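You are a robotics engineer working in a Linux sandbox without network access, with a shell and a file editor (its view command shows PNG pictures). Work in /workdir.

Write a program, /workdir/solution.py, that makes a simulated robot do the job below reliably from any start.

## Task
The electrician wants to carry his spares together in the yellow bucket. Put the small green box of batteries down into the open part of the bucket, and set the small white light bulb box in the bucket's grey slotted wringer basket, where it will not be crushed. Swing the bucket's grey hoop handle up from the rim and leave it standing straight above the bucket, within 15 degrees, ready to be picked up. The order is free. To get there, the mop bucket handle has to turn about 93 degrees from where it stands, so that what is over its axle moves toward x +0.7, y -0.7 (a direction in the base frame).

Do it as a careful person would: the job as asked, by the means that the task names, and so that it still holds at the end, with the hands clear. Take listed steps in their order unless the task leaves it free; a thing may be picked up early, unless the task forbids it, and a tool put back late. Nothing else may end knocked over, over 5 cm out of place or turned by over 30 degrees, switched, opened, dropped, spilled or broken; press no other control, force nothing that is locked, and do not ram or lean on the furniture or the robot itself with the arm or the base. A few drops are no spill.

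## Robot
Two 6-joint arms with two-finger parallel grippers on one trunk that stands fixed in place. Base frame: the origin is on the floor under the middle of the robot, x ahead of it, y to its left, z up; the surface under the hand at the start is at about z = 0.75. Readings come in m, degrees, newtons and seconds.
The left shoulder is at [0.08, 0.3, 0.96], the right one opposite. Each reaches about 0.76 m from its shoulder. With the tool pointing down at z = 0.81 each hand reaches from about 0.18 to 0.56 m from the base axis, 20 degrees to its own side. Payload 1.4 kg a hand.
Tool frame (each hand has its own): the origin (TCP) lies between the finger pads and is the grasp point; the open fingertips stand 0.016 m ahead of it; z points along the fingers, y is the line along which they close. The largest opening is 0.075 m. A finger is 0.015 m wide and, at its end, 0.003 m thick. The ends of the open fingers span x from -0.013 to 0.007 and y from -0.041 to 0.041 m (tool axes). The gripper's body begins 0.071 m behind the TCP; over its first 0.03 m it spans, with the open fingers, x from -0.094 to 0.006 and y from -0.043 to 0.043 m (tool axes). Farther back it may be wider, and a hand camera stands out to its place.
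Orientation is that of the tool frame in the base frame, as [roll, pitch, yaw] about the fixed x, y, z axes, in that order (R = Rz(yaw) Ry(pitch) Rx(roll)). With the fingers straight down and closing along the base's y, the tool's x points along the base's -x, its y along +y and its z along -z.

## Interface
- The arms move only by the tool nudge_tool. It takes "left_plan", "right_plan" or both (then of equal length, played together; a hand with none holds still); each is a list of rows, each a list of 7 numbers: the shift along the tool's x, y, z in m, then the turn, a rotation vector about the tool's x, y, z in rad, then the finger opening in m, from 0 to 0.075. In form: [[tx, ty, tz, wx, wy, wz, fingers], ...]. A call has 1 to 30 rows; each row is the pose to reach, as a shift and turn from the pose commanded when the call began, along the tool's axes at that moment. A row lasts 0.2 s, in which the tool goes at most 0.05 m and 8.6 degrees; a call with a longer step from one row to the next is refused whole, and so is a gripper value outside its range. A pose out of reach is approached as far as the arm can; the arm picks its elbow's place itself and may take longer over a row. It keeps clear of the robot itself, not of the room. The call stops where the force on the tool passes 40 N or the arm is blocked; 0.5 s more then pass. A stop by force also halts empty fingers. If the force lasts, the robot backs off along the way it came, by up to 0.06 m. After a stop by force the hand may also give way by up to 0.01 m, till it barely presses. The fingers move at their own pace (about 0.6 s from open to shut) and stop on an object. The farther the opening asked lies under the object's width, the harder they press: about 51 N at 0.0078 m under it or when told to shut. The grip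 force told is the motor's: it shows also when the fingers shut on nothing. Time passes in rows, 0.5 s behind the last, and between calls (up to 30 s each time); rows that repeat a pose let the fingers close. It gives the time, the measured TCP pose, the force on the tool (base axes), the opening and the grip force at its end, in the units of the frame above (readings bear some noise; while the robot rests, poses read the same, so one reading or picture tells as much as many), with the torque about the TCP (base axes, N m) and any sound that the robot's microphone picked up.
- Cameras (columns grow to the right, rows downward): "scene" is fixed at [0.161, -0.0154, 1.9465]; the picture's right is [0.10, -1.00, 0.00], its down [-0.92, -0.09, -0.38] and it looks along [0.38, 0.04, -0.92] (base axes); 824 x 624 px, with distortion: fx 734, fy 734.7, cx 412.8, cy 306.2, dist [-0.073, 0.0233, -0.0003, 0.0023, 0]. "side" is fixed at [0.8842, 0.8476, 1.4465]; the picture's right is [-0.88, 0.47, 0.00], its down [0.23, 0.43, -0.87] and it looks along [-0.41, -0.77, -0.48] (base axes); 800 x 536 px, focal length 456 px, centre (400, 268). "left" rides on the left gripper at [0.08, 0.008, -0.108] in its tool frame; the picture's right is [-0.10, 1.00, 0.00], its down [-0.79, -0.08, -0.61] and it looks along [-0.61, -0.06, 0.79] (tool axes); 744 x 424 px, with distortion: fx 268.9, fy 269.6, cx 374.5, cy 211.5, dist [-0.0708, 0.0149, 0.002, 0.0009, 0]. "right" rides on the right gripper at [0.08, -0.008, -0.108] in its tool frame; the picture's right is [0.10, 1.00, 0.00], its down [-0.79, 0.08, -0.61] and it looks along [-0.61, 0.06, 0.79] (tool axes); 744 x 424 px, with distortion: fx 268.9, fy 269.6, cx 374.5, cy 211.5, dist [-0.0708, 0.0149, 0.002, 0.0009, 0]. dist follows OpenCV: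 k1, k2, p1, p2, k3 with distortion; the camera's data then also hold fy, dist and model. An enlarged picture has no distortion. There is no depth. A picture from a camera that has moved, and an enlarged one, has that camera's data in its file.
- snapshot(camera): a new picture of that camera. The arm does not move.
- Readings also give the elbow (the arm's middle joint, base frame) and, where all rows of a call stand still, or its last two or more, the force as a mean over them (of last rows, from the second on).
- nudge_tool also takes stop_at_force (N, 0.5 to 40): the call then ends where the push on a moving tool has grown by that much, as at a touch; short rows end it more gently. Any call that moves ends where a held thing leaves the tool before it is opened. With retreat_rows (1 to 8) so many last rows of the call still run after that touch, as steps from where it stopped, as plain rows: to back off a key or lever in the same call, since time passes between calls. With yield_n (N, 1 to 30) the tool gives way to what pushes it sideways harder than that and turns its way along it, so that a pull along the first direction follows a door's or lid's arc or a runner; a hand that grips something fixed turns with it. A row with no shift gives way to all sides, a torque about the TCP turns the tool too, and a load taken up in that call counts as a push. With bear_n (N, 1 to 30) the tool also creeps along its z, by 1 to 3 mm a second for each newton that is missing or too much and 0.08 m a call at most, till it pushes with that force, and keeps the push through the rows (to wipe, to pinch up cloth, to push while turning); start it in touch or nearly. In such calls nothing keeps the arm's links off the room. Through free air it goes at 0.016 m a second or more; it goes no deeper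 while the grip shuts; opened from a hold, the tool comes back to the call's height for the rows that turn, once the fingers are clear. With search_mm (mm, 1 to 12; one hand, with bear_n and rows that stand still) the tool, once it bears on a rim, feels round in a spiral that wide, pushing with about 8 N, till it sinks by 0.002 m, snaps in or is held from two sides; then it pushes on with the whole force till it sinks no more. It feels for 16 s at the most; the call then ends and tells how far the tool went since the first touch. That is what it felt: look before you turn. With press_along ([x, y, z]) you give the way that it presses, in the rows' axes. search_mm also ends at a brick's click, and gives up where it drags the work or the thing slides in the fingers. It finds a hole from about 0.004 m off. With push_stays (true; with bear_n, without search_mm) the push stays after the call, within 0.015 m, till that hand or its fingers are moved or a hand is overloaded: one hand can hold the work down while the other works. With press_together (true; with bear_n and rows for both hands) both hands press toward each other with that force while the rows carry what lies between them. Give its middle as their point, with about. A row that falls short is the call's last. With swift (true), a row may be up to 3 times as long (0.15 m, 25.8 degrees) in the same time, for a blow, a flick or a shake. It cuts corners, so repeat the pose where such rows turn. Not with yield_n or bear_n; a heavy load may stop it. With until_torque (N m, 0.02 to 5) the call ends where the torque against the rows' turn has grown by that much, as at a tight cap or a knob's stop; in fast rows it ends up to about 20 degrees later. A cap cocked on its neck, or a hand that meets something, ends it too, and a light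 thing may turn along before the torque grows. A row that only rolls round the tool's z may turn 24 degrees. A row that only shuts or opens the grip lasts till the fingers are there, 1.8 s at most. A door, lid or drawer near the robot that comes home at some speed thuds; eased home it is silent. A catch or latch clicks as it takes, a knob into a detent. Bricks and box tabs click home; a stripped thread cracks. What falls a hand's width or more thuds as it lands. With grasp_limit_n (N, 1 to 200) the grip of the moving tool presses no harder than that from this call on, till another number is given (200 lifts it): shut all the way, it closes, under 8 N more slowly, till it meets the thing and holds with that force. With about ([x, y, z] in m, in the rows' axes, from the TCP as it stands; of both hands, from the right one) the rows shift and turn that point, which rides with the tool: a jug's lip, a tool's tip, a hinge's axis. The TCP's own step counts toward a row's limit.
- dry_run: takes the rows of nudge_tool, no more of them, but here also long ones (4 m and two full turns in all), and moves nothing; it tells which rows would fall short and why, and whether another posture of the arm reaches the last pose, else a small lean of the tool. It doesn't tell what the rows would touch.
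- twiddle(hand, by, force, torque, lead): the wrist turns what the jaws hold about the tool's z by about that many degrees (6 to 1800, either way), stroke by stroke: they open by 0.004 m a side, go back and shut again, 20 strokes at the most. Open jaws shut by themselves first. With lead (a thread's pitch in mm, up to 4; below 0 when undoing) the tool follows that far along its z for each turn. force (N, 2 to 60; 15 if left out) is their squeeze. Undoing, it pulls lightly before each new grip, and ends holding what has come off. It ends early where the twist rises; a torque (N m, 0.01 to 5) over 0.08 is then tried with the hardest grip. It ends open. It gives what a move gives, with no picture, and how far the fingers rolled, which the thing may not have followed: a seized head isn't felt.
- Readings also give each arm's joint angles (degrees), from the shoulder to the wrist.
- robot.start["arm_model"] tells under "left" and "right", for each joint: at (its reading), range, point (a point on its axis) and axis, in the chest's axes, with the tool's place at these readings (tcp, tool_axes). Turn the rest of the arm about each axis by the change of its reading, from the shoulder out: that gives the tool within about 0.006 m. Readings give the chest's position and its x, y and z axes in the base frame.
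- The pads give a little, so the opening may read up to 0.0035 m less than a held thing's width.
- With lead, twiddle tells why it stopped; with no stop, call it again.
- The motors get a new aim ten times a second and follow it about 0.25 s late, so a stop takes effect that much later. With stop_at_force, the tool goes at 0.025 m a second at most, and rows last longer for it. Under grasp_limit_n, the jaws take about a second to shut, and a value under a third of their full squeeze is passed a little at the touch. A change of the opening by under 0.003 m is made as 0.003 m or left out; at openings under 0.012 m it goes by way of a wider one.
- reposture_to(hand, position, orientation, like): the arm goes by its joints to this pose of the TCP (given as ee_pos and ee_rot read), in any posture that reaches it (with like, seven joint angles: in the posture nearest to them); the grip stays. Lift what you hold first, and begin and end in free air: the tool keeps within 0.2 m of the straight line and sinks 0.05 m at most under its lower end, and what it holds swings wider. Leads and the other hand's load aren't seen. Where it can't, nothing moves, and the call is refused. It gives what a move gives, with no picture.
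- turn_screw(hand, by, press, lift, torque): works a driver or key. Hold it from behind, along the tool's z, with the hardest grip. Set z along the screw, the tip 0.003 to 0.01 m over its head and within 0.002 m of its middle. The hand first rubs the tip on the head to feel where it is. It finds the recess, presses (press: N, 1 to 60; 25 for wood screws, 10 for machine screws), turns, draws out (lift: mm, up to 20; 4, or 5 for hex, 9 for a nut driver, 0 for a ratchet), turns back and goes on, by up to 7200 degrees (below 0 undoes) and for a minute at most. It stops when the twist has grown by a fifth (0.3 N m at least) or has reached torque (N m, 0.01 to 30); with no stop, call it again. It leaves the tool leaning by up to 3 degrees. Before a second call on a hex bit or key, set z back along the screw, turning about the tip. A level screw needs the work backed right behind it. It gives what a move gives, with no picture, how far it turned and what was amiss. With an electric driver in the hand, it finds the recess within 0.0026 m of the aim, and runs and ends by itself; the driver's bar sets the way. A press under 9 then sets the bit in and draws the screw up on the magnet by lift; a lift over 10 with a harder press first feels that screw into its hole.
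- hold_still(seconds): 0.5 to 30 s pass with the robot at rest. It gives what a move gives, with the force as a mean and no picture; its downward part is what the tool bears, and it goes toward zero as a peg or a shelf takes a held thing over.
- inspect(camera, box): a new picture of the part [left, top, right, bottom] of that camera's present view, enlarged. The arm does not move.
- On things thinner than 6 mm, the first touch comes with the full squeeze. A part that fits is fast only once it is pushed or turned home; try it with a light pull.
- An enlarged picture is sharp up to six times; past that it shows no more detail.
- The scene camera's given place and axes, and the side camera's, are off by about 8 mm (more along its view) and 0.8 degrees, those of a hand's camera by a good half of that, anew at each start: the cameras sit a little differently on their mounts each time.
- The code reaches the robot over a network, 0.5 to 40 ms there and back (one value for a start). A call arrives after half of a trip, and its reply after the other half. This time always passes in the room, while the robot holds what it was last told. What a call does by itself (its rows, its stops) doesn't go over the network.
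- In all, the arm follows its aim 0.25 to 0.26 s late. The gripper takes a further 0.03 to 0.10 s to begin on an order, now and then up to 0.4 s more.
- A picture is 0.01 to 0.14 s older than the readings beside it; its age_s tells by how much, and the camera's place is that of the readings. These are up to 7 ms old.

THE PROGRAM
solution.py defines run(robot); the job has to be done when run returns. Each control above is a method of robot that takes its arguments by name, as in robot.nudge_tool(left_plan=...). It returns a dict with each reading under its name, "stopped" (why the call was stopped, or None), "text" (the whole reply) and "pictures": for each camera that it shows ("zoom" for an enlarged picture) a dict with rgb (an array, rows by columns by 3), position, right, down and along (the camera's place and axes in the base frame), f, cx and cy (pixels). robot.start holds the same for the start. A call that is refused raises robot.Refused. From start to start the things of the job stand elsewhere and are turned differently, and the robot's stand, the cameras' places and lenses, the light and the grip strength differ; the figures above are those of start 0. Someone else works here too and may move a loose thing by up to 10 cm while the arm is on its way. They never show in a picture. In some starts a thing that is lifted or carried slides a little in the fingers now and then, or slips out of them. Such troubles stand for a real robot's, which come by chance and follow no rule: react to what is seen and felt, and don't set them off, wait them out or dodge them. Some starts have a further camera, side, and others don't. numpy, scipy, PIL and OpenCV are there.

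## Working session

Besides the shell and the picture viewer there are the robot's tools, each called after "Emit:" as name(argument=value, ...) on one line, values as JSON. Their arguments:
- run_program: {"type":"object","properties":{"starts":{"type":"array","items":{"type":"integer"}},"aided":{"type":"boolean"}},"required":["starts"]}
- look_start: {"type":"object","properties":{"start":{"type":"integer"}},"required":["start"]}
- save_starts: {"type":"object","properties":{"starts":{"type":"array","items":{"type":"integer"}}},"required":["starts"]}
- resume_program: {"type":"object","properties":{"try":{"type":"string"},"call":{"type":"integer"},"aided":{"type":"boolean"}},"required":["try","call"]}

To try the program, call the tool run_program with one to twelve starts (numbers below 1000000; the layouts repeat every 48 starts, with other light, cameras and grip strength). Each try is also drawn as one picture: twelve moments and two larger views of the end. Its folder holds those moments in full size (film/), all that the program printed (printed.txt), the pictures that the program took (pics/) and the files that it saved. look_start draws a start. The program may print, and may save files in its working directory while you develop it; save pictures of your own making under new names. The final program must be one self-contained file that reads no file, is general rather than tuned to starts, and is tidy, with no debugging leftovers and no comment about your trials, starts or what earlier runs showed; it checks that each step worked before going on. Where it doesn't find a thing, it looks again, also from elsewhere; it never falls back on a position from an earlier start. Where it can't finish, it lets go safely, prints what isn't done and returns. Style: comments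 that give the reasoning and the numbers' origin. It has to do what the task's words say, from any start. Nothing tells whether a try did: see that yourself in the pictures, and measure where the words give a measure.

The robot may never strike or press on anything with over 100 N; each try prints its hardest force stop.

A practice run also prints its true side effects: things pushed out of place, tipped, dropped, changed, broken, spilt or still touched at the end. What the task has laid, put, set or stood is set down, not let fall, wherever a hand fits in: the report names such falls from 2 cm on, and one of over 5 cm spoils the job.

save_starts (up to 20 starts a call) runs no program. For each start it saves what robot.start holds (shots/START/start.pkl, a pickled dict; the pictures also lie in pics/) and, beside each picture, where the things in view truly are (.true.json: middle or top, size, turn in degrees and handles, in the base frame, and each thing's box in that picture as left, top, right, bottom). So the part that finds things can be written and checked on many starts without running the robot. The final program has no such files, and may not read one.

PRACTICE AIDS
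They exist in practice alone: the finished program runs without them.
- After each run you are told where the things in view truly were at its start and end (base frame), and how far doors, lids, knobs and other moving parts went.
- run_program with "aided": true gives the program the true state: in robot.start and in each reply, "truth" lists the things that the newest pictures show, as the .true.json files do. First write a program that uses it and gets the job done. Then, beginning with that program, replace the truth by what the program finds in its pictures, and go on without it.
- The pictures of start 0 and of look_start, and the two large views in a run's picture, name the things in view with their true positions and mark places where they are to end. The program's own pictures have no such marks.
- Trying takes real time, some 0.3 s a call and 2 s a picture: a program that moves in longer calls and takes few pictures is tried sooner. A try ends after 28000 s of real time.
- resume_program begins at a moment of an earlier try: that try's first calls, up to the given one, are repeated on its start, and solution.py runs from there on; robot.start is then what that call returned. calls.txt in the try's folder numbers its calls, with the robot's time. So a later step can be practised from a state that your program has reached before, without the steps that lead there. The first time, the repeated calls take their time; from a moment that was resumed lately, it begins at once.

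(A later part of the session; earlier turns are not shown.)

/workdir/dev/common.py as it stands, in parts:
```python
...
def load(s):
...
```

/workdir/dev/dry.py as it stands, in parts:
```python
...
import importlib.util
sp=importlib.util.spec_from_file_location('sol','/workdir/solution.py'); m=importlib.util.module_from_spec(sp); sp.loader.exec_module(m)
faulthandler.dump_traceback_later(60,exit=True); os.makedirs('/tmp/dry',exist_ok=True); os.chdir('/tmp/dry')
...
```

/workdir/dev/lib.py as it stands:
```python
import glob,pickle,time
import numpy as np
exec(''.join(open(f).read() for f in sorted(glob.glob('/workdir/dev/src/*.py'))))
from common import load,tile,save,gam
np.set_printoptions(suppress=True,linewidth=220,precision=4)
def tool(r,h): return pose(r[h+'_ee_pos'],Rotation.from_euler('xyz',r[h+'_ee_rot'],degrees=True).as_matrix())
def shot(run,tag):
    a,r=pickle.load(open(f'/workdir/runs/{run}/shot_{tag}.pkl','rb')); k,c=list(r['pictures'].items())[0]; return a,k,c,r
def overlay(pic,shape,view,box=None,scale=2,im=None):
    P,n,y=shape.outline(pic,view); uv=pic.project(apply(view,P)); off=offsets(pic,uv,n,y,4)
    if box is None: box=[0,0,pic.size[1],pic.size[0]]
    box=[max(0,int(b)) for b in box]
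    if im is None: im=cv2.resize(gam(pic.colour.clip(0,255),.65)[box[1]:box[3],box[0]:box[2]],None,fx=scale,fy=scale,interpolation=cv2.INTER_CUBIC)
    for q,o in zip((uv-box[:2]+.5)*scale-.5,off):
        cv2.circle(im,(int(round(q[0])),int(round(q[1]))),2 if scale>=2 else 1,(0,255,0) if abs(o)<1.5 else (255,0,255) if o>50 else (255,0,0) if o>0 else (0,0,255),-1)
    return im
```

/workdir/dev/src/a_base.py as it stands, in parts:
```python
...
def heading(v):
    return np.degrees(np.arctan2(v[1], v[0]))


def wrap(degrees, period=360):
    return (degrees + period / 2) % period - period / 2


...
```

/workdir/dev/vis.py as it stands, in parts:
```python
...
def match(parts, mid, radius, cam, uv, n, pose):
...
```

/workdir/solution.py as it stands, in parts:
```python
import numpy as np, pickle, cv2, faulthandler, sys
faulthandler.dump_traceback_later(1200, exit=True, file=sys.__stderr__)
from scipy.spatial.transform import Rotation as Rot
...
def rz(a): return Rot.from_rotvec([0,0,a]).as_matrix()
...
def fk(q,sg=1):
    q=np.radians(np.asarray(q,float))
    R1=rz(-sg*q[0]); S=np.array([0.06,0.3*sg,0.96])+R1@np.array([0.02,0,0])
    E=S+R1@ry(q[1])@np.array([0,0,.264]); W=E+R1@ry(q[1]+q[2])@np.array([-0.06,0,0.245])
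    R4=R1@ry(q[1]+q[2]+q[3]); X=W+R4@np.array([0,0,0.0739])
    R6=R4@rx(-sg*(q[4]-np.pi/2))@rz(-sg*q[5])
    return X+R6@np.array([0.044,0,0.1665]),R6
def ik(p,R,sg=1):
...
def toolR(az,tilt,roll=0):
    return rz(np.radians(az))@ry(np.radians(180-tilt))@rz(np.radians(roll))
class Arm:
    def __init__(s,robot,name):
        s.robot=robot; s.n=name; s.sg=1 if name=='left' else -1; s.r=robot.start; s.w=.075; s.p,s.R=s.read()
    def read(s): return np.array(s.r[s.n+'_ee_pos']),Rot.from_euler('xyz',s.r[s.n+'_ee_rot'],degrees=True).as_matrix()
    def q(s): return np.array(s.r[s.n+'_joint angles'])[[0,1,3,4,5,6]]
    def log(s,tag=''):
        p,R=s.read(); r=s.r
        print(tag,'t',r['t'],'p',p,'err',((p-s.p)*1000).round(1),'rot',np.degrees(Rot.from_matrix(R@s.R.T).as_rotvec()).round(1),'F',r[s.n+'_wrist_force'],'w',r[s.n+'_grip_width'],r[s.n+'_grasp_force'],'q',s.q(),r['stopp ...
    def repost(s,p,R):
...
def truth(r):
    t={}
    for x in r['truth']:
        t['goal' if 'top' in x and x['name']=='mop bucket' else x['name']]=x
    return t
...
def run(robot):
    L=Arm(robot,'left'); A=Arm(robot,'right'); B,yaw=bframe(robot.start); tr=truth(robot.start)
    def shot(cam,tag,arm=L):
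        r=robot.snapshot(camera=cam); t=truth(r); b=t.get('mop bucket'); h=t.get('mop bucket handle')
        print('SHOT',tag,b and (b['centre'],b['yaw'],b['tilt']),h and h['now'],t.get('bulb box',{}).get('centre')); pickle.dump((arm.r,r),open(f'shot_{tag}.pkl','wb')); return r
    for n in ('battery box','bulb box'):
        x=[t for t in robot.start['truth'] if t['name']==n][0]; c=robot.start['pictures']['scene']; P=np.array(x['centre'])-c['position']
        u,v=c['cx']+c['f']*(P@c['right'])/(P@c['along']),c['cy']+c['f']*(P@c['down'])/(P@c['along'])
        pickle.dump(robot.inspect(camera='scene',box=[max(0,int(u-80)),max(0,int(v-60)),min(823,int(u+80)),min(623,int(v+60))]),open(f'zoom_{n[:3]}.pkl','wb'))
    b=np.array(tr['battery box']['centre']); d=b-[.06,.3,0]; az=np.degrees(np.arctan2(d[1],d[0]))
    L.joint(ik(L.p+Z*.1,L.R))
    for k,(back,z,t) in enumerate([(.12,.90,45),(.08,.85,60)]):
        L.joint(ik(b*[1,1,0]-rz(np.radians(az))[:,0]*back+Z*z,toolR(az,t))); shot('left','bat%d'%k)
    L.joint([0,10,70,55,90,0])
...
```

View /workdir/runs/010_start0/film.png

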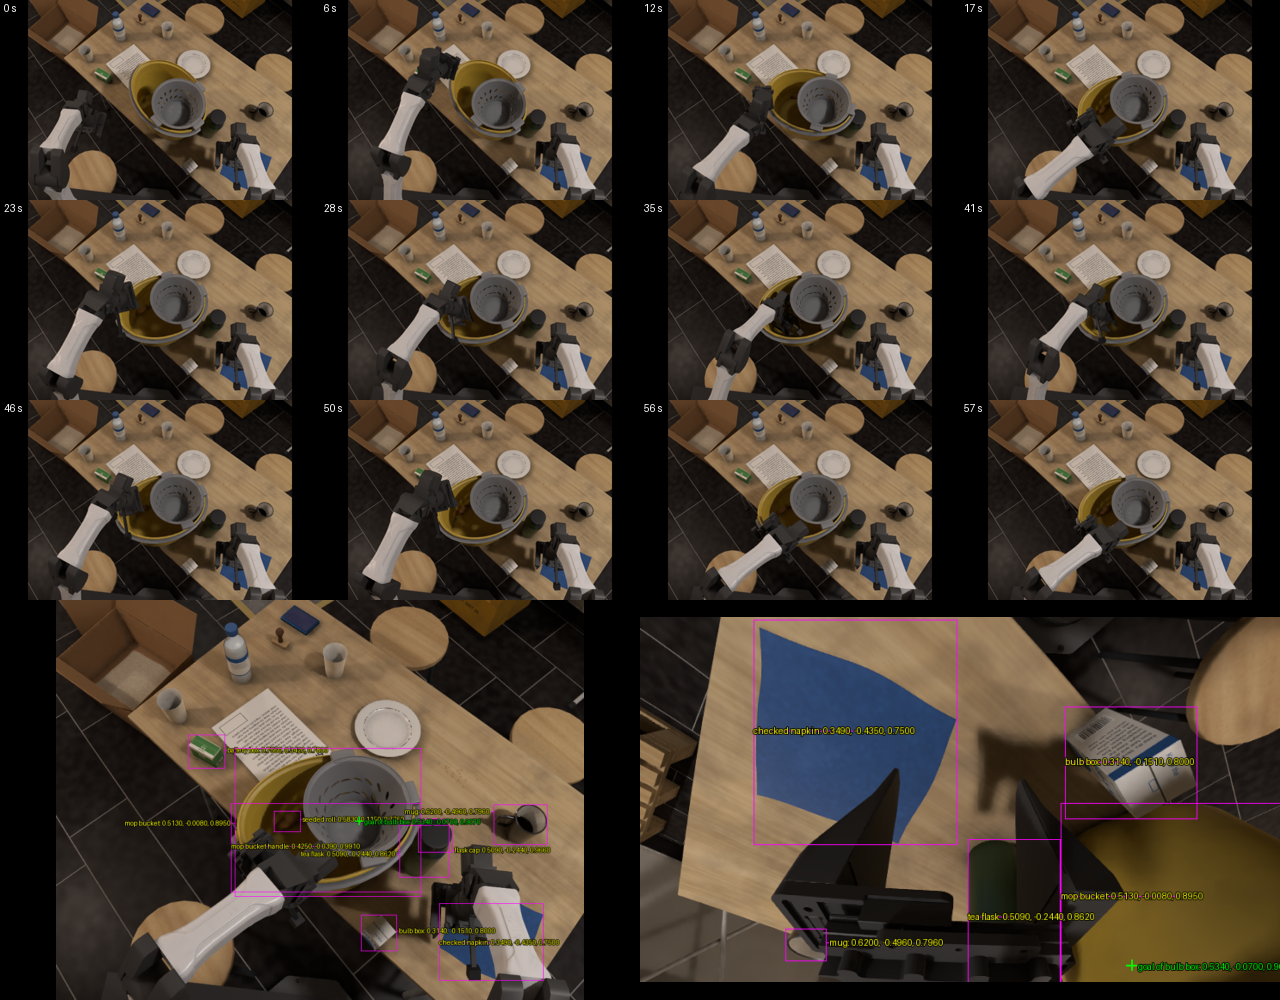

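```bash
cd /workdir/dev; cat > t13.py <<'EOF'
import re,numpy as np,sys
sys.path.insert(0,'/workdir')
src=open('/workdir/solution.py').read().split('class Arm')[0].replace('faulthandler.dump_traceback_later(1200, exit=True, file=sys.__stderr__)','')
exec(src)
np.set_printoptions(suppress=True,linewidth=200,precision=2)
for run in sys.argv[1:]:
    print(run); prev={}
    for l in open(f'/workdir/runs/{run}/printed.txt'):
        m=re.match(r'(\w+) t ([\d.]+) p \[(.*?)\] err \[(.*?)\] rot \[(.*?)\] F \[(.*?)\] w ([\d.]+) ([\d.]+) q \[(.*?)\]',l)
        if not m: continue
        f=lambda s:np.array(s.split(),float)
        p,e,rot,q=f(m[3]),f(m[4])/1000,f(m[5]),f(m[9])
        sg=1 if np.linalg.norm(fk(q,1)[0]-p)<np.linalg.norm(fk(q,-1)[0]-p) else -1
        P,R=fk(q,sg); qc=ik(P-e,Rot.from_rotvec(-np.radians(rot)).as_matrix()@R,sg)
        if qc is None: continue
        d=q-prev.get(sg,q); prev[sg]=q
        print('%-7s %+d w%.3f %4.1f'%(m[1],sg,float(m[7]),float(m[8])),' '.join('%6.2f%s'%(a,'+' if b>.25 else '-' if b<-.25 else ' ') for a,b in zip(q-qc,d)),' q',q.round())
EOF
python t13.py 011_start22 011_start18 010_start0 007_start41 009_start41 | cut -c1-130
```

```text
011_start22
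joint   +1 w0.075  0.2  -0.06    0.39    0.74   -0.12   -0.00   -0.16   q [ 0. 25. 74. 82. 90. -0.]
joint   +1 w0.075  0.0   0.27-  -0.34+  -0.96+   1.00-  -0.03-  -0.01+  q [-2. 33. 88. 14. 90.  0.]
joint   +1 w0.075  0.0   0.26   -0.74+  -0.89+   1.14-   0.04    0.04   q [ -2.  40.  99. -19.  90.   0.]
joint   +1 w0.075  0.1   0.02+   0.13-   1.00-  -0.63+  -0.05    0.09   q [ 0. 10. 71. 54. 90.  0.]
joint   +1 w0.075  0.1  -0.31+  -0.56+   0.45-  -0.45+  -0.34   -0.25-  q [36. 21. 36. 82. 90. -0.]
joint   +1 w0.075  0.1   0.19-  -0.55+   1.84+  -0.85   -0.18   -0.12+  q [35. 22. 37. 81. 90. 45.]
joint   +1 w0.075  0.1   0.20-  -0.60+   0.84-  -0.69    0.44-  -0.09   q [22. 24. 36. 81. 70. 45.]
joint   +1 w0.075  0.1   0.11-   0.83-  -0.50+   0.43-   0.22-  -0.64+  q [20.  6. 74. 57. 68. 84.]
joint   +1 w0.075  0.1  -0.04+   0.06+  -0.79-   0.12+  -0.18+   0.38-  q [ 50.  22.  36.  82. 110.  20.]
joint   +1 w0.075  0.0  -0.27-   0.29-   0.45+   0.16-  -0.26-   0.04-  q [-0.  0. 75. 55. 90.  0.]
line    -1 w0.075  0.0   0.06    0.59    0.18   -0.17    0.00   -0.04   q [ -0.  -2. 107.  76.  90.  -0.]
joint   -1 w0.075  0.0  -0.29+  -0.08-  -0.48+   0.59-   0.10-   0.30-  q [ 20. -29. 136.  47.  79. -22.]
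line    -1 w0.075  0.0   0.25+  -0.47+  -0.38+   0.65-   0.10    0.35   q [ 21. -26. 148.  32.  79. -22.]
settle  -1 w0.075  0.1   0.13-  -0.29+  -0.15+   0.40-   0.11    0.54   q [ 20. -26. 149.  31.  79. -22.]
line    -1 w0.075  0.0  -0.11+  -0.50+  -0.26+   0.55-  -0.26+   0.00+  q [ 23. -13. 152.  14.  80. -20.]
grip    -1 w0.050  6.9  -0.04   -0.18+  -0.09    0.27-   0.03+   0.06   q [ 23. -13. 152.  14.  80. -20.]
line    -1 w0.050  7.1  -0.23-   0.51-   0.19-  -0.01+   0.21    0.09-  q [ 22. -25. 136.  44.  80. -21.]
joint   -1 w0.050  7.5   0.23-  -0.21+   0.62-  -0.12+   0.63-  -0.08-  q [ 16. -22.  83.  81.  72. -22.]
joint   -1 w0.050  7.6  -0.36+   1.28+  -2.59-   2.75-  -0.37+  -0.42+  q [24. 24. 38. 76. 90. -0.]
joint   -1 w0.050  7.3  -0.13+   0.30+  -1.60    0.67+  -0.06+  -0.23   q [24. 32. 38. 81. 90. -0.]
joint   -1 w0.050  7.4  -0.15    0.81-  -0.17+   0.48-  -0.02   -0.15   q [24. 25. 66. 62. 90. -0.]
line    -1 w0.050  7.0  -0.12   -0.06-  -0.48+   0.67-  -0.01   -0.13   q [24. 23. 76. 53. 90. -0.]
grip    -1 w0.070  0.0  -0.06   -0.03   -0.51    0.71    0.10   -0.12   q [24. 23. 76. 53. 90. -0.]
line    -1 w0.070  0.0  -0.08    0.65-  -0.10-   0.16+   0.02   -0.22   q [24. 20. 73. 60. 90. -0.]
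joint   -1 w0.070  0.2  -0.04    0.06    0.13-   0.07+  -0.01   -0.17   q [24. 20. 43. 77. 90. -0.]
joint   -1 w0.070  0.2   0.74-   1.11-  -1.09+   0.25-   0.66+   0.41+  q [-9. -9. 99. 50. 91.  0.]
joint   +1 w0.040  0.0  -0.50+  -0.55+  -0.61+   1.11-   0.11-  -0.40+  q [ 17.   6. 159. -73.  67.  89.]
settle  +1 w0.040  0.1  -0.39+  -0.51+  -0.29+   0.45-   0.02   -0.27+  q [ 17.   6. 160. -75.  67.  89.]
line    +1 w0.040  0.1  -0.22+  -0.44+   0.44-  -0.78+  -0.32+  -0.27   q [ 22.  16. 148. -73.  71.  89.]
grip    +1 w0.009 14.9  -0.20   -0.45   -0.35-  -2.86-  -0.51    1.22+  q [ 22.  16. 147. -75.  71.  91.]
hoop    +1 w0.009 16.4   0.04+   1.73-   1.83-   3.66+   0.47+  -1.39-  q [ 24.   5. 140. -46.  74.  88.]
hoop    +1 w0.008 11.9  -0.19+   0.81+   2.33-   5.31+  -0.06+  -1.19+  q [ 27.   8. 122. -29.  77.  88.]
hoop    +1 w0.009 18.7  -0.30+   0.16+   1.82-   4.29+   0.34+  -0.36+  q [ 30.  20. 100. -22.  80.  89.]
grip    +1 w0.040  0.3  -0.14    0.25    0.68-   2.41-   0.28   -0.30   q [ 30.  20.  99. -24.  80.  89.]
line    +1 w0.040  1.5   0.64-   2.29-   0.50+   4.08-   1.59-  -0.48-  q [ 28.   6. 118. -25.  79.  89.]
011_start18
joint   +1 w0.075  0.0  -0.04    0.93    0.35   -0.37   -0.01    0.06   q [ 0. 26. 74. 81. 90. -0.]
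joint   +1 w0.075  0.1  -0.14+  -0.35+  -0.32+   0.77-   0.25   -0.03   q [ 1. 41. 76. 19. 90. -0.]
joint   +1 w0.075  0.0  -0.06   -1.05+   0.05+   0.40-   0.17   -0.03   q [  1.  47.  87. -14.  90.   0.]
joint   +1 w0.075  0.0  -0.11-   0.71-  -0.12-  -0.29+  -0.08   -0.22   q [-0. 11. 70. 55. 90. -0.]
joint   +1 w0.075  0.0  -0.28+  -0.60+   0.34-  -0.15+  -0.29   -0.11   q [28. 25. 35. 74. 90. -0.]
joint   +1 w0.075  0.0   0.10-   0.02+   0.48   -0.37-  -0.02+  -0.40+  q [28. 27. 35. 73. 90. 44.]
joint   +1 w0.075  0.0  -0.20-  -0.35+  -0.32-   0.35    0.53-  -0.38   q [15. 29. 35. 73. 70. 45.]
joint   +1 w0.075  0.1   0.18-   0.21-   0.58+  -0.20-   0.50-  -0.38+  q [14. 25. 50. 63. 68. 85.]
joint   +1 w0.075  0.0  -0.09+  -0.46+   1.89-  -1.20+  -0.19+   0.21-  q [ 41.  26.  37.  74. 110.  20.]
joint   +1 w0.075  0.1   0.50-   0.45-  -0.14+   0.39-   0.75-   0.51-  q [ 0.  0. 75. 55. 91.  0.]
line    -1 w0.075  0.0   0.05    0.07    1.32   -0.59   -0.01    0.05   q [ 0. 18. 85. 78. 90. -0.]
joint   -1 w0.075  0.0  -0.20+   0.55-  -0.64+   0.64-   0.39-   0.36-  q [ 16. -10. 129.  28.  73. -23.]
line    -1 w0.075  0.1  -0.14   -0.60+  -0.31+   0.51-   0.37    0.19   q [ 16.  -6. 139.  12.  73. -23.]
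settle  -1 w0.075  0.1  -0.34   -0.61+  -0.07+   0.36-   0.16-   0.09-  q [ 16.  -5. 140.  11.  72. -24.]
line    -1 w0.075  0.2  -0.32+  -0.39+   0.44-   0.22-  -0.48+  -0.19+  q [ 19.   7. 139.  -0.  74. -21.]
grip    -1 w0.049  7.9  -0.12   -0.09    0.06-   0.12   -0.04+  -0.00+  q [ 19.   8. 138.  -0.  74. -21.]
line    -1 w0.049  7.6  -0.06-   0.73-   0.37-   0.06+   0.44-   0.25-  q [ 18.  -6. 126.  26.  74. -22.]
joint   -1 w0.049  7.7  -0.10   -0.67+   0.69-   0.21+  -0.17   -0.38   q [ 18.   3.  61.  81.  74. -22.]
joint   -1 w0.049  7.1  -0.14+   0.16+  -0.88-   1.43-  -0.40+  -0.39+  q [23. 33. 36. 52. 90. -0.]
joint   -1 w0.049  7.8  -0.07    0.73+  -1.84+   1.02+  -0.10+  -0.15+  q [23. 39. 38. 55. 90. -0.]
joint   -1 w0.049  7.6  -0.05    0.23+  -1.66+   0.89+  -0.09   -0.13   q [23. 43. 40. 57. 90. -0.]
line    -1 w0.049  7.5  -0.06    0.22-  -0.95+   0.47-  -0.12    0.03   q [23. 40. 54. 46. 90.  0.]
grip    -1 w0.070  0.0  -0.06    0.20   -0.85    0.48   -0.09    0.12   q [23. 40. 54. 46. 90.  0.]
line    -1 w0.070  0.2  -0.06    0.93-  -0.59+  -0.29+  -0.21   -0.04   q [23. 35. 57. 48. 90. -0.]
joint   -1 w0.070  0.1   0.07    0.69-   0.86-  -0.51+  -0.09+   0.08+  q [23. 30. 41. 56. 90.  0.]
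joint   -1 w0.070  0.1  -0.03-   0.52-  -0.59+   0.45-  -0.27-  -0.59-  q [-10.  -9.  99.  50.  90.  -0.]
joint   +1 w0.040  0.0  -0.50+  -0.68+  -0.78+   1.30-   0.12-  -0.53+  q [  6.  21. 136. -65.  56.  88.]
settle  +1 w0.040  0.0  -0.35+  -0.59+  -0.37+   0.73-   0.17   -0.42+  q [  6.  22. 137. -67.  56.  89.]
line    +1 w0.040  0.2  -0.36+  -0.54+   0.46-  -0.63+  -0.45+  -0.47   q [ 11.  30. 125. -63.  60.  89.]
grip    +1 w0.008 18.5  -0.35   -0.36+  -0.17-  -1.85-  -0.56    0.03+  q [ 11.  30. 124. -64.  60.  90.]
hoop    +1 w0.008 19.4  -0.36+   2.12-   1.17-   2.26+  -0.01+  -2.04-  q [ 13.  23. 117. -43.  63.  87.]
hoop    +1 w0.008 18.4  -0.19+   1.16+   2.02-   5.07+  -0.17+  -2.20   q [ 16.  26.  99. -24.  66.  87.]
hoop    +1 w0.010 25.4  -0.30+   0.30+   1.74-   3.84+  -1.26+  -1.78+  q [ 20.  39.  72. -13.  69.  88.]
grip    +1 w0.040  0.6  -0.29    0.24    0.86-   3.04-  -1.02   -1.09+  q [ 20.  39.  71. -14.  70.  88.]
line    +1 w0.040  1.4   0.26-   2.76-   1.15+   5.47-   0.67-  -0.99   q [ 17.  24.  97. -20.  68.  88.]
010_start0
repost  +1 w0.075  0.1  -0.04    0.49    0.46   -0.34    0.00   -0.04   q [-0. 25. 74. 82. 90. -0.]
joint   +1 w0.075  0.1   0.34+   0.53-   0.37-   0.30-   0.52    0.38+  q [ 0. 21. 55. 50. 90.  0.]
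joint   +1 w0.055  0.1  -0.20+  -1.18+   1.17-  -0.12-   0.22-   0.22-  q [14. 42. 39. 41. 86. -3.]
settle  +1 w0.055  0.1  -0.20   -0.93+   1.06-  -0.08    0.19-   0.26   q [15. 44. 38. 41. 85. -3.]
line    +1 w0.055  0.1  -0.22   -1.37-   0.60+  -0.21-   0.07    0.23   q [15. 43. 54. 24. 85. -3.]
settle  +1 w0.055  0.1  -0.23   -1.01+  -0.06    0.18   -0.12    0.14   q [15. 44. 54. 24. 86. -3.]
grip    +1 w0.016 50.7  -0.14   -0.71+   0.08    0.16   -1.29-   0.26   q [15. 44. 54. 24. 84. -3.]
swing   +1 w0.014 50.9   0.14+   0.04-  -0.26+  -3.47-  -4.75+   1.53+  q [ 23.  16.  97.  11. 115.  22.]
swing   +1 w0.013 50.8   0.21+  -1.53+  -0.87-  -5.20+  -0.03+   0.97+  q [ 43.  18.  85.  66. 148.  87.]
grip    +1 w0.050  0.0   0.31   -0.92+  -0.66+  -0.48+   0.92+   0.45-  q [ 43.  19.  86.  70. 149.  86.]
line    +1 w0.050  0.0   0.11   -1.30+   3.07-  -2.38+   0.76   -0.27-  q [ 43.  21.  67.  88. 149.  86.]
joint   +1 w0.040  0.0   0.05-  -1.01+   3.72-  -1.97-   0.13-  -0.28-  q [20. 23. 55. 67. 88. 42.]
settle  +1 w0.040  0.1  -0.07   -1.85+   3.38-  -2.26+  -0.01-  -0.45   q [19. 23. 50. 69. 88. 42.]
in1     +1 w0.040  0.0  -0.17   -1.42+   2.89+  -2.02-   0.02-  -0.34   q [19. 24. 56. 68. 87. 42.]
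in2     +1 w0.040  0.0  -0.39+  -1.27+   2.00   -1.74    0.13-  -0.53   q [20. 26. 56. 68. 87. 43.]
in3     +1 w0.040  0.0  -0.50   -1.05+   1.38+  -0.97-   0.22-  -0.57+  q [20. 27. 58. 67. 86. 44.]
in4     +1 w0.040  0.0  -0.49   -1.42+   2.45+  -1.80-   0.19-  -0.53+  q [20. 29. 60. 64. 86. 44.]
in5     +1 w0.040  0.0  -0.35+  -1.10+   2.00+  -1.34-   0.17-  -0.58   q [21. 31. 61. 62. 85. 44.]
in6     +1 w0.040  0.0   0.18   -0.66+   0.65+  -0.61-   0.54-  -0.18   q [21. 33. 63. 57. 82. 44.]
in7     +1 w0.040  0.1  -0.18+  -0.46+   1.10+  -1.70+   0.23-  -0.61+  q [22. 34. 68. 59. 73. 48.]
in8     +1 w0.040  0.1  -0.06   -0.58+   1.31+  -1.50    0.48-  -0.75+  q [22. 37. 69. 59. 69. 52.]
in9     +1 w0.040  0.1  -0.10+  -0.37+   1.71-  -1.46+   0.03   -0.45+  q [23. 40. 68. 60. 69. 57.]
in10    +1 w0.040  0.0  -0.11   -0.13+   0.67-  -1.32+   0.46-  -0.28+  q [23. 44. 66. 64. 68. 76.]
in11    +1 w0.040  0.1  -0.14+  -0.18+   0.51+  -0.96-   0.30-  -0.28+  q [23. 46. 67. 63. 68. 86.]
in12    +1 w0.040  0.1  -0.40   -0.00+   0.43+  -0.33-  -0.27+  -0.84+  q [24. 48. 67. 61. 68. 89.]
in13    +1 w0.040  0.1  -0.29+   0.04+   0.59   -0.90-  -0.59+  -0.59+  q [24. 51. 68. 58. 70. 90.]
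in14    +1 w0.040  0.0  -0.06   -0.23+   0.31   -0.92-  -0.52+   0.18-  q [24. 52. 68. 56. 73. 89.]
out13   +1 w0.040  0.0   0.04    1.38    0.81+  -1.55+   0.63-  -0.43+  q [24. 52. 68. 57. 71. 90.]
out12   +1 w0.040  0.0  -0.04-   1.12-   1.50   -1.85+   0.53-   0.04-  q [24. 50. 68. 60. 69. 90.]
out11   +1 w0.040  0.0   0.22    0.93-   1.54-  -1.72+   0.32-   0.11-  q [24. 48. 67. 62. 68. 86.]
out10   +1 w0.040  0.0   0.21-   1.16-   1.16-  -1.38+  -0.07    0.02-  q [23. 46. 67. 63. 68. 76.]
out9    +1 w0.040  0.0   0.19    1.05-   1.01+  -0.92-  -0.50+  -0.12-  q [23. 42. 67. 60. 69. 57.]
out8    +1 w0.040  0.1  -0.04-   1.10-   0.92+  -0.95   -0.25   -0.20-  q [22. 39. 68. 60. 69. 52.]
out7    +1 w0.040  0.1  -0.28    0.37-   1.51+  -1.39-  -0.72+  -0.29-  q [22. 34. 68. 60. 72. 49.]
out6    +1 w0.040  0.0   0.22-   0.64-   1.16-  -0.81-  -0.51+   0.04-  q [20. 34. 64. 57. 81. 44.]
out5    +1 w0.040  0.0  -0.25    0.34-   2.64-  -1.91+  -0.62+  -0.43   q [21. 33. 62. 62. 84. 44.]
out4    +1 w0.040  0.0  -0.05-   0.65-   1.90-  -1.37+  -0.44+  -0.18   q [20. 31. 60. 65. 85. 44.]
out3    +1 w0.040  0.0   0.03    0.85-   1.58-  -1.36+  -0.34+  -0.02   q [20. 29. 58. 66. 85. 44.]
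out2    +1 w0.040  0.1   0.00    0.04-   3.20-  -2.24   -0.56+  -0.03-  q [20. 27. 58. 67. 86. 43.]
out1    +1 w0.040  0.0  -0.01-   0.13-   2.97-  -2.33+  -0.49+  -0.29-  q [20. 25. 56. 68. 87. 42.]
out0    +1 w0.040  0.1  -0.05   -0.73-   3.90-  -2.38-  -0.29+  -0.11   q [19. 23. 55. 67. 88. 43.]
joint   +1 w0.055  0.1  -9.19+  -3.97+   3.20+ -15.31+ -20.73+ -19.37+  q [ 36.  25.  57.  88. 127.  78.]
settle  +1 w0.055  0.1 -14.72+ -17.57   13.94+ -56.64  -30.12+ -63.39+  q [ 37.  24.  59.  88. 130.  79.]
line    +1 w0.055  0.2 -11.11+ -15.36-   9.35+ -49.46- -30.50+ -58.00+  q [ 40.  20.  76.  78. 130.  83.]
settle  +1 w0.055  0.1  -5.53+ -21.59+   2.53+ -84.73+ -14.40+ 257.74+  q [ 43.  24.  79.  80. 148.  95.]
grip    +1 w0.030 51.3  -5.58  -21.51    2.78+ -84.54  -13.83+ 257.56   q [ 43.  24.  79.  80. 149.  95.]
007_start41
repost  +1 w0.075  0.1  -0.00    0.39    0.62   -0.31   -0.00   -0.10   q [ 0. 25. 74. 82. 90. -0.]
joint   +1 w0.075  0.0   0.08-  -0.74+  -0.43+   0.56-   0.07-   0.22-  q [ -4.  34. 106. -15.  84.  -4.]
line    +1 w0.075  0.1  -0.37+  -0.67+   0.71-   0.18-  -0.41   -0.06   q [ -4.  52.  90. -16.  84.  -4.]
grip    +1 w0.040 16.0  -0.38   -0.49    0.32-  -0.01   -0.43   -0.04   q [ -4.  52.  90. -16.  84.  -4.]
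line    +1 w0.040 16.1   0.07    1.75-   0.21+   1.35+  -0.08    0.06   q [-3. 41. 93. -5. 85. -4.]
joint   +1 w0.040 16.3  -0.27+   0.87-   2.57-   0.26+  -0.38+  -0.42+  q [-0. 36. 57. 45. 90. -0.]
joint   +1 w0.040 16.0  -0.15+   0.98-   2.21-   0.65+  -0.26   -0.24   q [15. 31. 47. 56. 90. -0.]
009_start41
repost  +1 w0.075  0.1  -0.02    0.40    0.80   -0.40   -0.00   -0.12   q [ 0. 25. 74. 82. 90. -0.]
joint   +1 w0.075  0.0   0.16-  -0.57+  -0.95+   1.30-   0.29-   0.22-  q [ -4.  34. 105. -14.  84.  -4.]
line    +1 w0.075  0.1  -0.28+  -0.57+   0.47-   0.32-  -0.30   -0.23   q [ -3.  52.  90. -16.  85.  -4.]
grip    +1 w0.040 15.5  -0.31   -0.57    0.43    0.27   -0.45   -0.08   q [ -4.  52.  90. -16.  84.  -4.]
line    +1 w0.040 16.5   0.04    1.68-   0.45+   1.88+   0.20+  -0.02   q [-3. 41. 93. -5. 85. -4.]
joint   +1 w0.040 16.5  -0.29+   1.20-   1.93-   0.57+  -0.26+  -0.15+  q [-0. 36. 57. 46. 90. -0.]
joint   +1 w0.040 14.9  -0.15+   1.16-   1.68-   1.26+  -0.21    0.02   q [15. 31. 47. 56. 90.  0.]
joint   +1 w0.040 15.7  -0.00+   0.60+   0.19-   2.39-  -0.09    0.11   q [27. 41. 34. 54. 90.  0.]
joint   +1 w0.040 15.7  -0.04    0.37+   1.42+   1.24-   0.21+   0.15   q [27. 47. 36. 54. 90.  0.]
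grip    +1 w0.060  0.0   0.02    0.34    1.38    0.34-   0.22    0.09   q [27. 47. 36. 53. 90.  0.]
grip    +1 w0.060  0.0  -0.07    0.36    1.22    0.03-   0.15    0.03   q [27. 47. 36. 53. 90.  0.]
joint   +1 w0.060  0.2  -0.09    1.95-  -2.25-   1.19+   0.01    0.01   q [27. 38. 32. 54. 90.  0.]
joint   +1 w0.060  0.1   0.44-   0.16-   0.82+  -0.68+   0.19   -0.08   q [ 0. 25. 56. 64. 90. -0.]
```

```bash
cd /workdir/dev; cat > t14.py <<'EOF'
from lib import *
src=open('/workdir/solution.py').read().split('class Arm')[0].replace('faulthandler.dump_traceback_later(1200, exit=True, file=sys.__stderr__)','')
exec(src)
rows=[]
for s in range(48):
    st,tr=load(s); B=np.array(tr['mop bucket']['centre']); b=tr['battery box']; c=np.array(b['centre']); d=c-[.06,.3,0]; az=heading(d); rng=np.hypot(*d[:2]); phi=wrap(b['yaw']-az,180)
    uv=[(c-B)@U,(c-B)@V]
    def ok(off,t):
        a=az+off; p=c-.022*rz(np.radians(a))[:,0]+Z*.012; q=ik(p,toolR(a,t))
        return q is not None and q[2]>30 and abs(q[3])<84 and abs(q[4]-90)<80 and abs(q[5])<112
    w=[max([o for o in range(-1,91) if any(ok(max(o,0),t) for t in ts)],default=-9) for ts in (range(40,63,2),range(40,78,2))]
    rows.append((rng,'%2d range %.3f az %5.1f phi %6.1f window %3d %3d  uv %.3f %.3f edge %.3f bucket %.3f %.3f %s'%(s,rng,az,phi,*w,*uv,.15+.135*uv[0]-uv[1],*B[:2],'' if abs(phi)<w[0] else '+' if abs(phi)<w[1] else 'PUSH')))
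for r in sorted(rows): print(r[1])
st,tr=load(0); print(list(tr)); 
for s in range(0,48,6):
    st,tr=load(s); B=np.array(tr['mop bucket']['centre']); print({n:(round((np.array(t['centre'])-B)@U,3),round((np.array(t['centre'])-B)@V,3)) for n,t in tr.items() if 'centre' in t})
EOF
python t14.py
```

```text
31 range 0.578 az  -8.7 phi  -43.3 window  69  70  uv 0.255 0.129 edge 0.055 bucket 0.542 -0.059 
41 range 0.621 az   1.8 phi   -4.8 window  60  64  uv 0.366 0.170 edge 0.030 bucket 0.542 -0.059 
44 range 0.629 az   2.0 phi    3.0 window  59  63  uv 0.373 0.165 edge 0.035 bucket 0.542 -0.059 
26 range 0.629 az   2.3 phi  -88.3 window  59  63  uv 0.375 0.168 edge 0.033 bucket 0.542 -0.059 PUSH
16 range 0.633 az  -1.8 phi   55.8 window  58  63  uv 0.297 0.133 edge 0.057 bucket 0.577 -0.024 
24 range 0.634 az  -2.5 phi  -20.5 window  58  63  uv 0.341 0.127 edge 0.069 bucket 0.542 -0.059 
 3 range 0.635 az  -1.9 phi  -79.1 window  57  62  uv 0.247 0.131 edge 0.053 bucket 0.613 0.012 PUSH
30 range 0.637 az  -3.7 phi   14.7 window  57  62  uv 0.284 0.116 edge 0.072 bucket 0.577 -0.024 
 9 range 0.639 az   2.9 phi  -66.9 window  56  62  uv 0.337 0.166 edge 0.029 bucket 0.577 -0.024 PUSH
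25 range 0.640 az  -2.8 phi   29.8 window  56  62  uv 0.344 0.171 edge 0.025 bucket 0.577 -0.095 
43 range 0.647 az  -5.4 phi  -41.6 window  54  60  uv 0.326 0.146 edge 0.048 bucket 0.577 -0.095 
 5 range 0.653 az  -4.9 phi  -56.1 window  53  59  uv 0.334 0.145 edge 0.050 bucket 0.577 -0.095 +
45 range 0.659 az   4.0 phi   35.0 window  51  58  uv 0.361 0.163 edge 0.036 bucket 0.577 -0.024 
 6 range 0.661 az   3.6 phi  -18.6 window  50  57  uv 0.309 0.158 edge 0.034 bucket 0.613 0.012 
22 range 0.662 az   2.3 phi  -54.3 window  50  57  uv 0.400 0.146 edge 0.058 bucket 0.542 -0.059 +
15 range 0.668 az  -2.8 phi  -53.2 window  49  56  uv 0.311 0.150 edge 0.042 bucket 0.613 -0.059 +
39 range 0.669 az   2.3 phi   68.7 window  48  55  uv 0.355 0.141 edge 0.057 bucket 0.577 -0.024 PUSH
47 range 0.678 az   4.0 phi   82.0 window  45  53  uv 0.424 0.150 edge 0.057 bucket 0.542 -0.059 PUSH
29 range 0.684 az   4.5 phi   55.5 window  43  51  uv 0.433 0.151 edge 0.058 bucket 0.542 -0.059 PUSH
37 range 0.690 az  -1.1 phi   15.1 window  41  49  uv 0.342 0.148 edge 0.048 bucket 0.613 -0.059 
17 range 0.695 az   5.0 phi   60.0 window  39  48  uv 0.345 0.148 edge 0.048 bucket 0.613 0.012 PUSH
42 range 0.697 az   4.4 phi  -33.4 window  38  47  uv 0.393 0.141 edge 0.062 bucket 0.577 -0.024 
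 0 range 0.697 az   3.5 phi   61.5 window  38  47  uv 0.385 0.132 edge 0.070 bucket 0.577 -0.024 PUSH
18 range 0.698 az  -1.0 phi  -48.0 window  38  47  uv 0.298 0.143 edge 0.047 bucket 0.648 -0.024 PUSH
46 range 0.699 az   1.4 phi  -49.4 window  37  46  uv 0.369 0.163 edge 0.037 bucket 0.613 -0.059 PUSH
35 range 0.702 az   0.0 phi  -61.0 window  36  46  uv 0.410 0.148 edge 0.057 bucket 0.577 -0.095 PUSH
40 range 0.706 az   4.0 phi   20.0 window  35  44  uv 0.345 0.132 edge 0.065 bucket 0.613 0.012 
12 range 0.706 az   5.5 phi   19.5 window  34  44  uv 0.409 0.146 edge 0.060 bucket 0.577 -0.024 
32 range 0.708 az   5.0 phi  -28.0 window  34  44  uv 0.406 0.140 edge 0.065 bucket 0.577 -0.024 
 4 range 0.710 az   7.9 phi  -61.9 window  33  43  uv 0.378 0.166 edge 0.035 bucket 0.613 0.012 PUSH
13 range 0.711 az   6.2 phi   39.8 window  32  42  uv 0.418 0.149 edge 0.057 bucket 0.577 -0.024 +
20 range 0.715 az   8.8 phi  -80.8 window  30  41  uv 0.390 0.172 edge 0.031 bucket 0.613 0.012 PUSH
 2 range 0.717 az   0.2 phi    2.8 window  29  40  uv 0.423 0.140 edge 0.067 bucket 0.577 -0.095 
27 range 0.717 az   1.0 phi   31.0 window  29  40  uv 0.430 0.147 edge 0.061 bucket 0.577 -0.095 +
 8 range 0.719 az   8.3 phi  -27.3 window  28  39  uv 0.389 0.165 edge 0.037 bucket 0.613 0.012 
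21 range 0.719 az   6.4 phi  -56.4 window  28  39  uv 0.426 0.146 edge 0.062 bucket 0.577 -0.024 PUSH
28 range 0.724 az   8.3 phi   73.7 window  25  38  uv 0.443 0.162 edge 0.048 bucket 0.577 -0.024 PUSH
23 range 0.724 az   8.7 phi  -41.7 window  25  37  uv 0.448 0.166 edge 0.044 bucket 0.577 -0.024 PUSH
33 range 0.729 az   1.3 phi  -46.3 window  22  35  uv 0.341 0.141 edge 0.055 bucket 0.648 -0.024 PUSH
 1 range 0.731 az   0.7 phi  -30.7 window  20  34  uv 0.386 0.134 edge 0.068 bucket 0.613 -0.059 +
14 range 0.732 az   7.1 phi  -54.1 window  20  34  uv 0.441 0.146 edge 0.064 bucket 0.577 -0.024 PUSH
34 range 0.733 az  -2.2 phi   50.2 window  19  34  uv 0.311 0.107 edge 0.085 bucket 0.648 -0.024 PUSH
 7 range 0.733 az   9.0 phi   69.0 window  19  33  uv 0.406 0.164 edge 0.041 bucket 0.613 0.012 PUSH
11 range 0.735 az  -0.9 phi   76.9 window  17  32  uv 0.374 0.117 edge 0.084 bucket 0.613 -0.059 PUSH
36 range 0.735 az   6.9 phi   67.1 window  17  32  uv 0.442 0.141 edge 0.069 bucket 0.577 -0.024 PUSH
38 range 0.737 az   4.7 phi  -48.7 window  14  31  uv 0.426 0.117 edge 0.090 bucket 0.577 -0.024 PUSH
10 range 0.738 az   7.2 phi  -88.2 window  14  31  uv 0.446 0.142 edge 0.068 bucket 0.577 -0.024 PUSH
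19 range 0.740 az   0.6 phi   29.4 window  11  30  uv 0.392 0.127 edge 0.076 bucket 0.613 -0.059 +
['battery box', 'mop bucket', 'bulb box', 'goal', 'mop bucket handle', 'checked napkin', 'tea flask', 'flask cap', 'mug']
{'battery box': (np.float64(0.385), np.float64(0.132)), 'mop bucket': (np.float64(0.0), np.float64(0.0)), 'bulb box': (np.float64(-0.276), np.float64(0.096)), 'mop bucket handle': (np.float64(0.001), np.float64(0.093)), 'checked napkin': (np.float64(-0.452), np.float64(-0.129)), 'tea flask': (np.float64(-0.204), np.float64(-0.107)), 'flask cap': (np.float64(-0.204), np.float64(-0.107)), 'mug': (np.float64(-0.303), np.float64(-0.364))}
{'battery box': (np.float64(0.309), np.float64(0.158)), 'mop bucket': (np.float64(0.0), np.float64(0.0)), 'bulb box': (np.float64(-0.277), np.float64(0.096)), 'mop bucket handle': (np.float64(-0.001), np.float64(0.093)), 'checked napkin': (np.float64(-0.453), np.float64(-0.129)), 'tea flask': (np.float64(-0.205), np.float64(-0.107)), 'flask cap': (np.float64(-0.205), np.float64(-0.107)), 'mug': (np.float64(-0.303), np.float64(-0.364))}
{'battery box': (np.float64(0.409), np.float64(0.146)), 'mop bucket': (np.float64(0.0), np.float64(0.0)), 'bulb box': (np.float64(-0.276), np.float64(0.096)), 'mop bucket handle': (np.float64(0.001), np.float64(0.093)), 'checked napkin': (np.float64(-0.452), np.float64(-0.129)), 'tea flask': (np.float64(-0.204), np.float64(-0.107)), 'flask cap': (np.float64(-0.204), np.float64(-0.107)), 'mug': (np.float64(-0.303), np.float64(-0.364))}
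{'battery box': (np.float64(0.298), np.float64(0.143)), 'mop bucket': (np.float64(0.0), np.float64(0.0)), 'bulb box': (np.float64(-0.276), np.float64(0.097)), 'mop bucket handle': (np.float64(-0.0), np.float64(0.093)), 'checked napkin': (np.float64(-0.452), np.float64(-0.129)), 'tea flask': (np.float64(-0.204), np.float64(-0.107)), 'flask cap': (np.float64(-0.204), np.float64(-0.107)), 'mug': (np.float64(-0.303), np.float64(-0.364))}
{'battery box': (np.float64(0.341), np.float64(0.127)), 'mop bucket': (np.float64(0.0), np.float64(0.0)), 'bulb box': (np.float64(-0.276), np.float64(0.097)), 'mop bucket handle': (np.float64(-0.001), np.float64(0.093)), 'tea flask': (np.float64(-0.204), np.float64(-0.107)), 'flask cap': (np.float64(-0.204), np.float64(-0.107)), 'checked napkin': (np.float64(-0.452), np.float64(-0.129)), 'mug': (np.float64(-0.303), np.float64(-0.364)), 'snag list pad': (np.float64(0.31), np.float64(-0.035))}
{'battery box': (np.float64(0.284), np.float64(0.116)), 'mop bucket': (np.float64(0.0), np.float64(0.0)), 'bulb box': (np.float64(-0.276), np.float64(0.096)), 'mop bucket handle': (np.float64(0.001), np.float64(0.093)), 'checked napkin': (np.float64(-0.452), np.float64(-0.129)), 'tea flask': (np.float64(-0.204), np.float64(-0.107)), 'flask cap': (np.float64(-0.204), np.float64(-0.107)), 'mug': (np.float64(-0.303), np.float64(-0.364))}
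{'battery box': (np.float64(0.442), np.float64(0.141)), 'mop bucket': (np.float64(0.0), np.float64(0.0)), 'bulb box': (np.float64(-0.276), np.float64(0.096)), 'mop bucket handle': (np.float64(0.001), np.float64(0.093)), 'checked napkin': (np.float64(-0.452), np.float64(-0.129)), 'tea flask': (np.float64(-0.204), np.float64(-0.107)), 'flask cap': (np.float64(-0.204), np.float64(-0.107)), 'mug': (np.float64(-0.303), np.float64(-0.364))}
{'battery box': (np.float64(0.393), np.float64(0.141)), 'mop bucket': (np.float64(0.0), np.float64(0.0)), 'bulb box': (np.float64(-0.276), np.float64(0.096)), 'mop bucket handle': (np.float64(0.001), np.float64(0.093)), 'checked napkin': (np.float64(-0.452), np.float64(-0.129)), 'tea flask': (np.float64(-0.204), np.float64(-0.107)), 'flask cap': (np.float64(-0.204), np.float64(-0.107)), 'mug': (np.float64(-0.303), np.float64(-0.364))}
```

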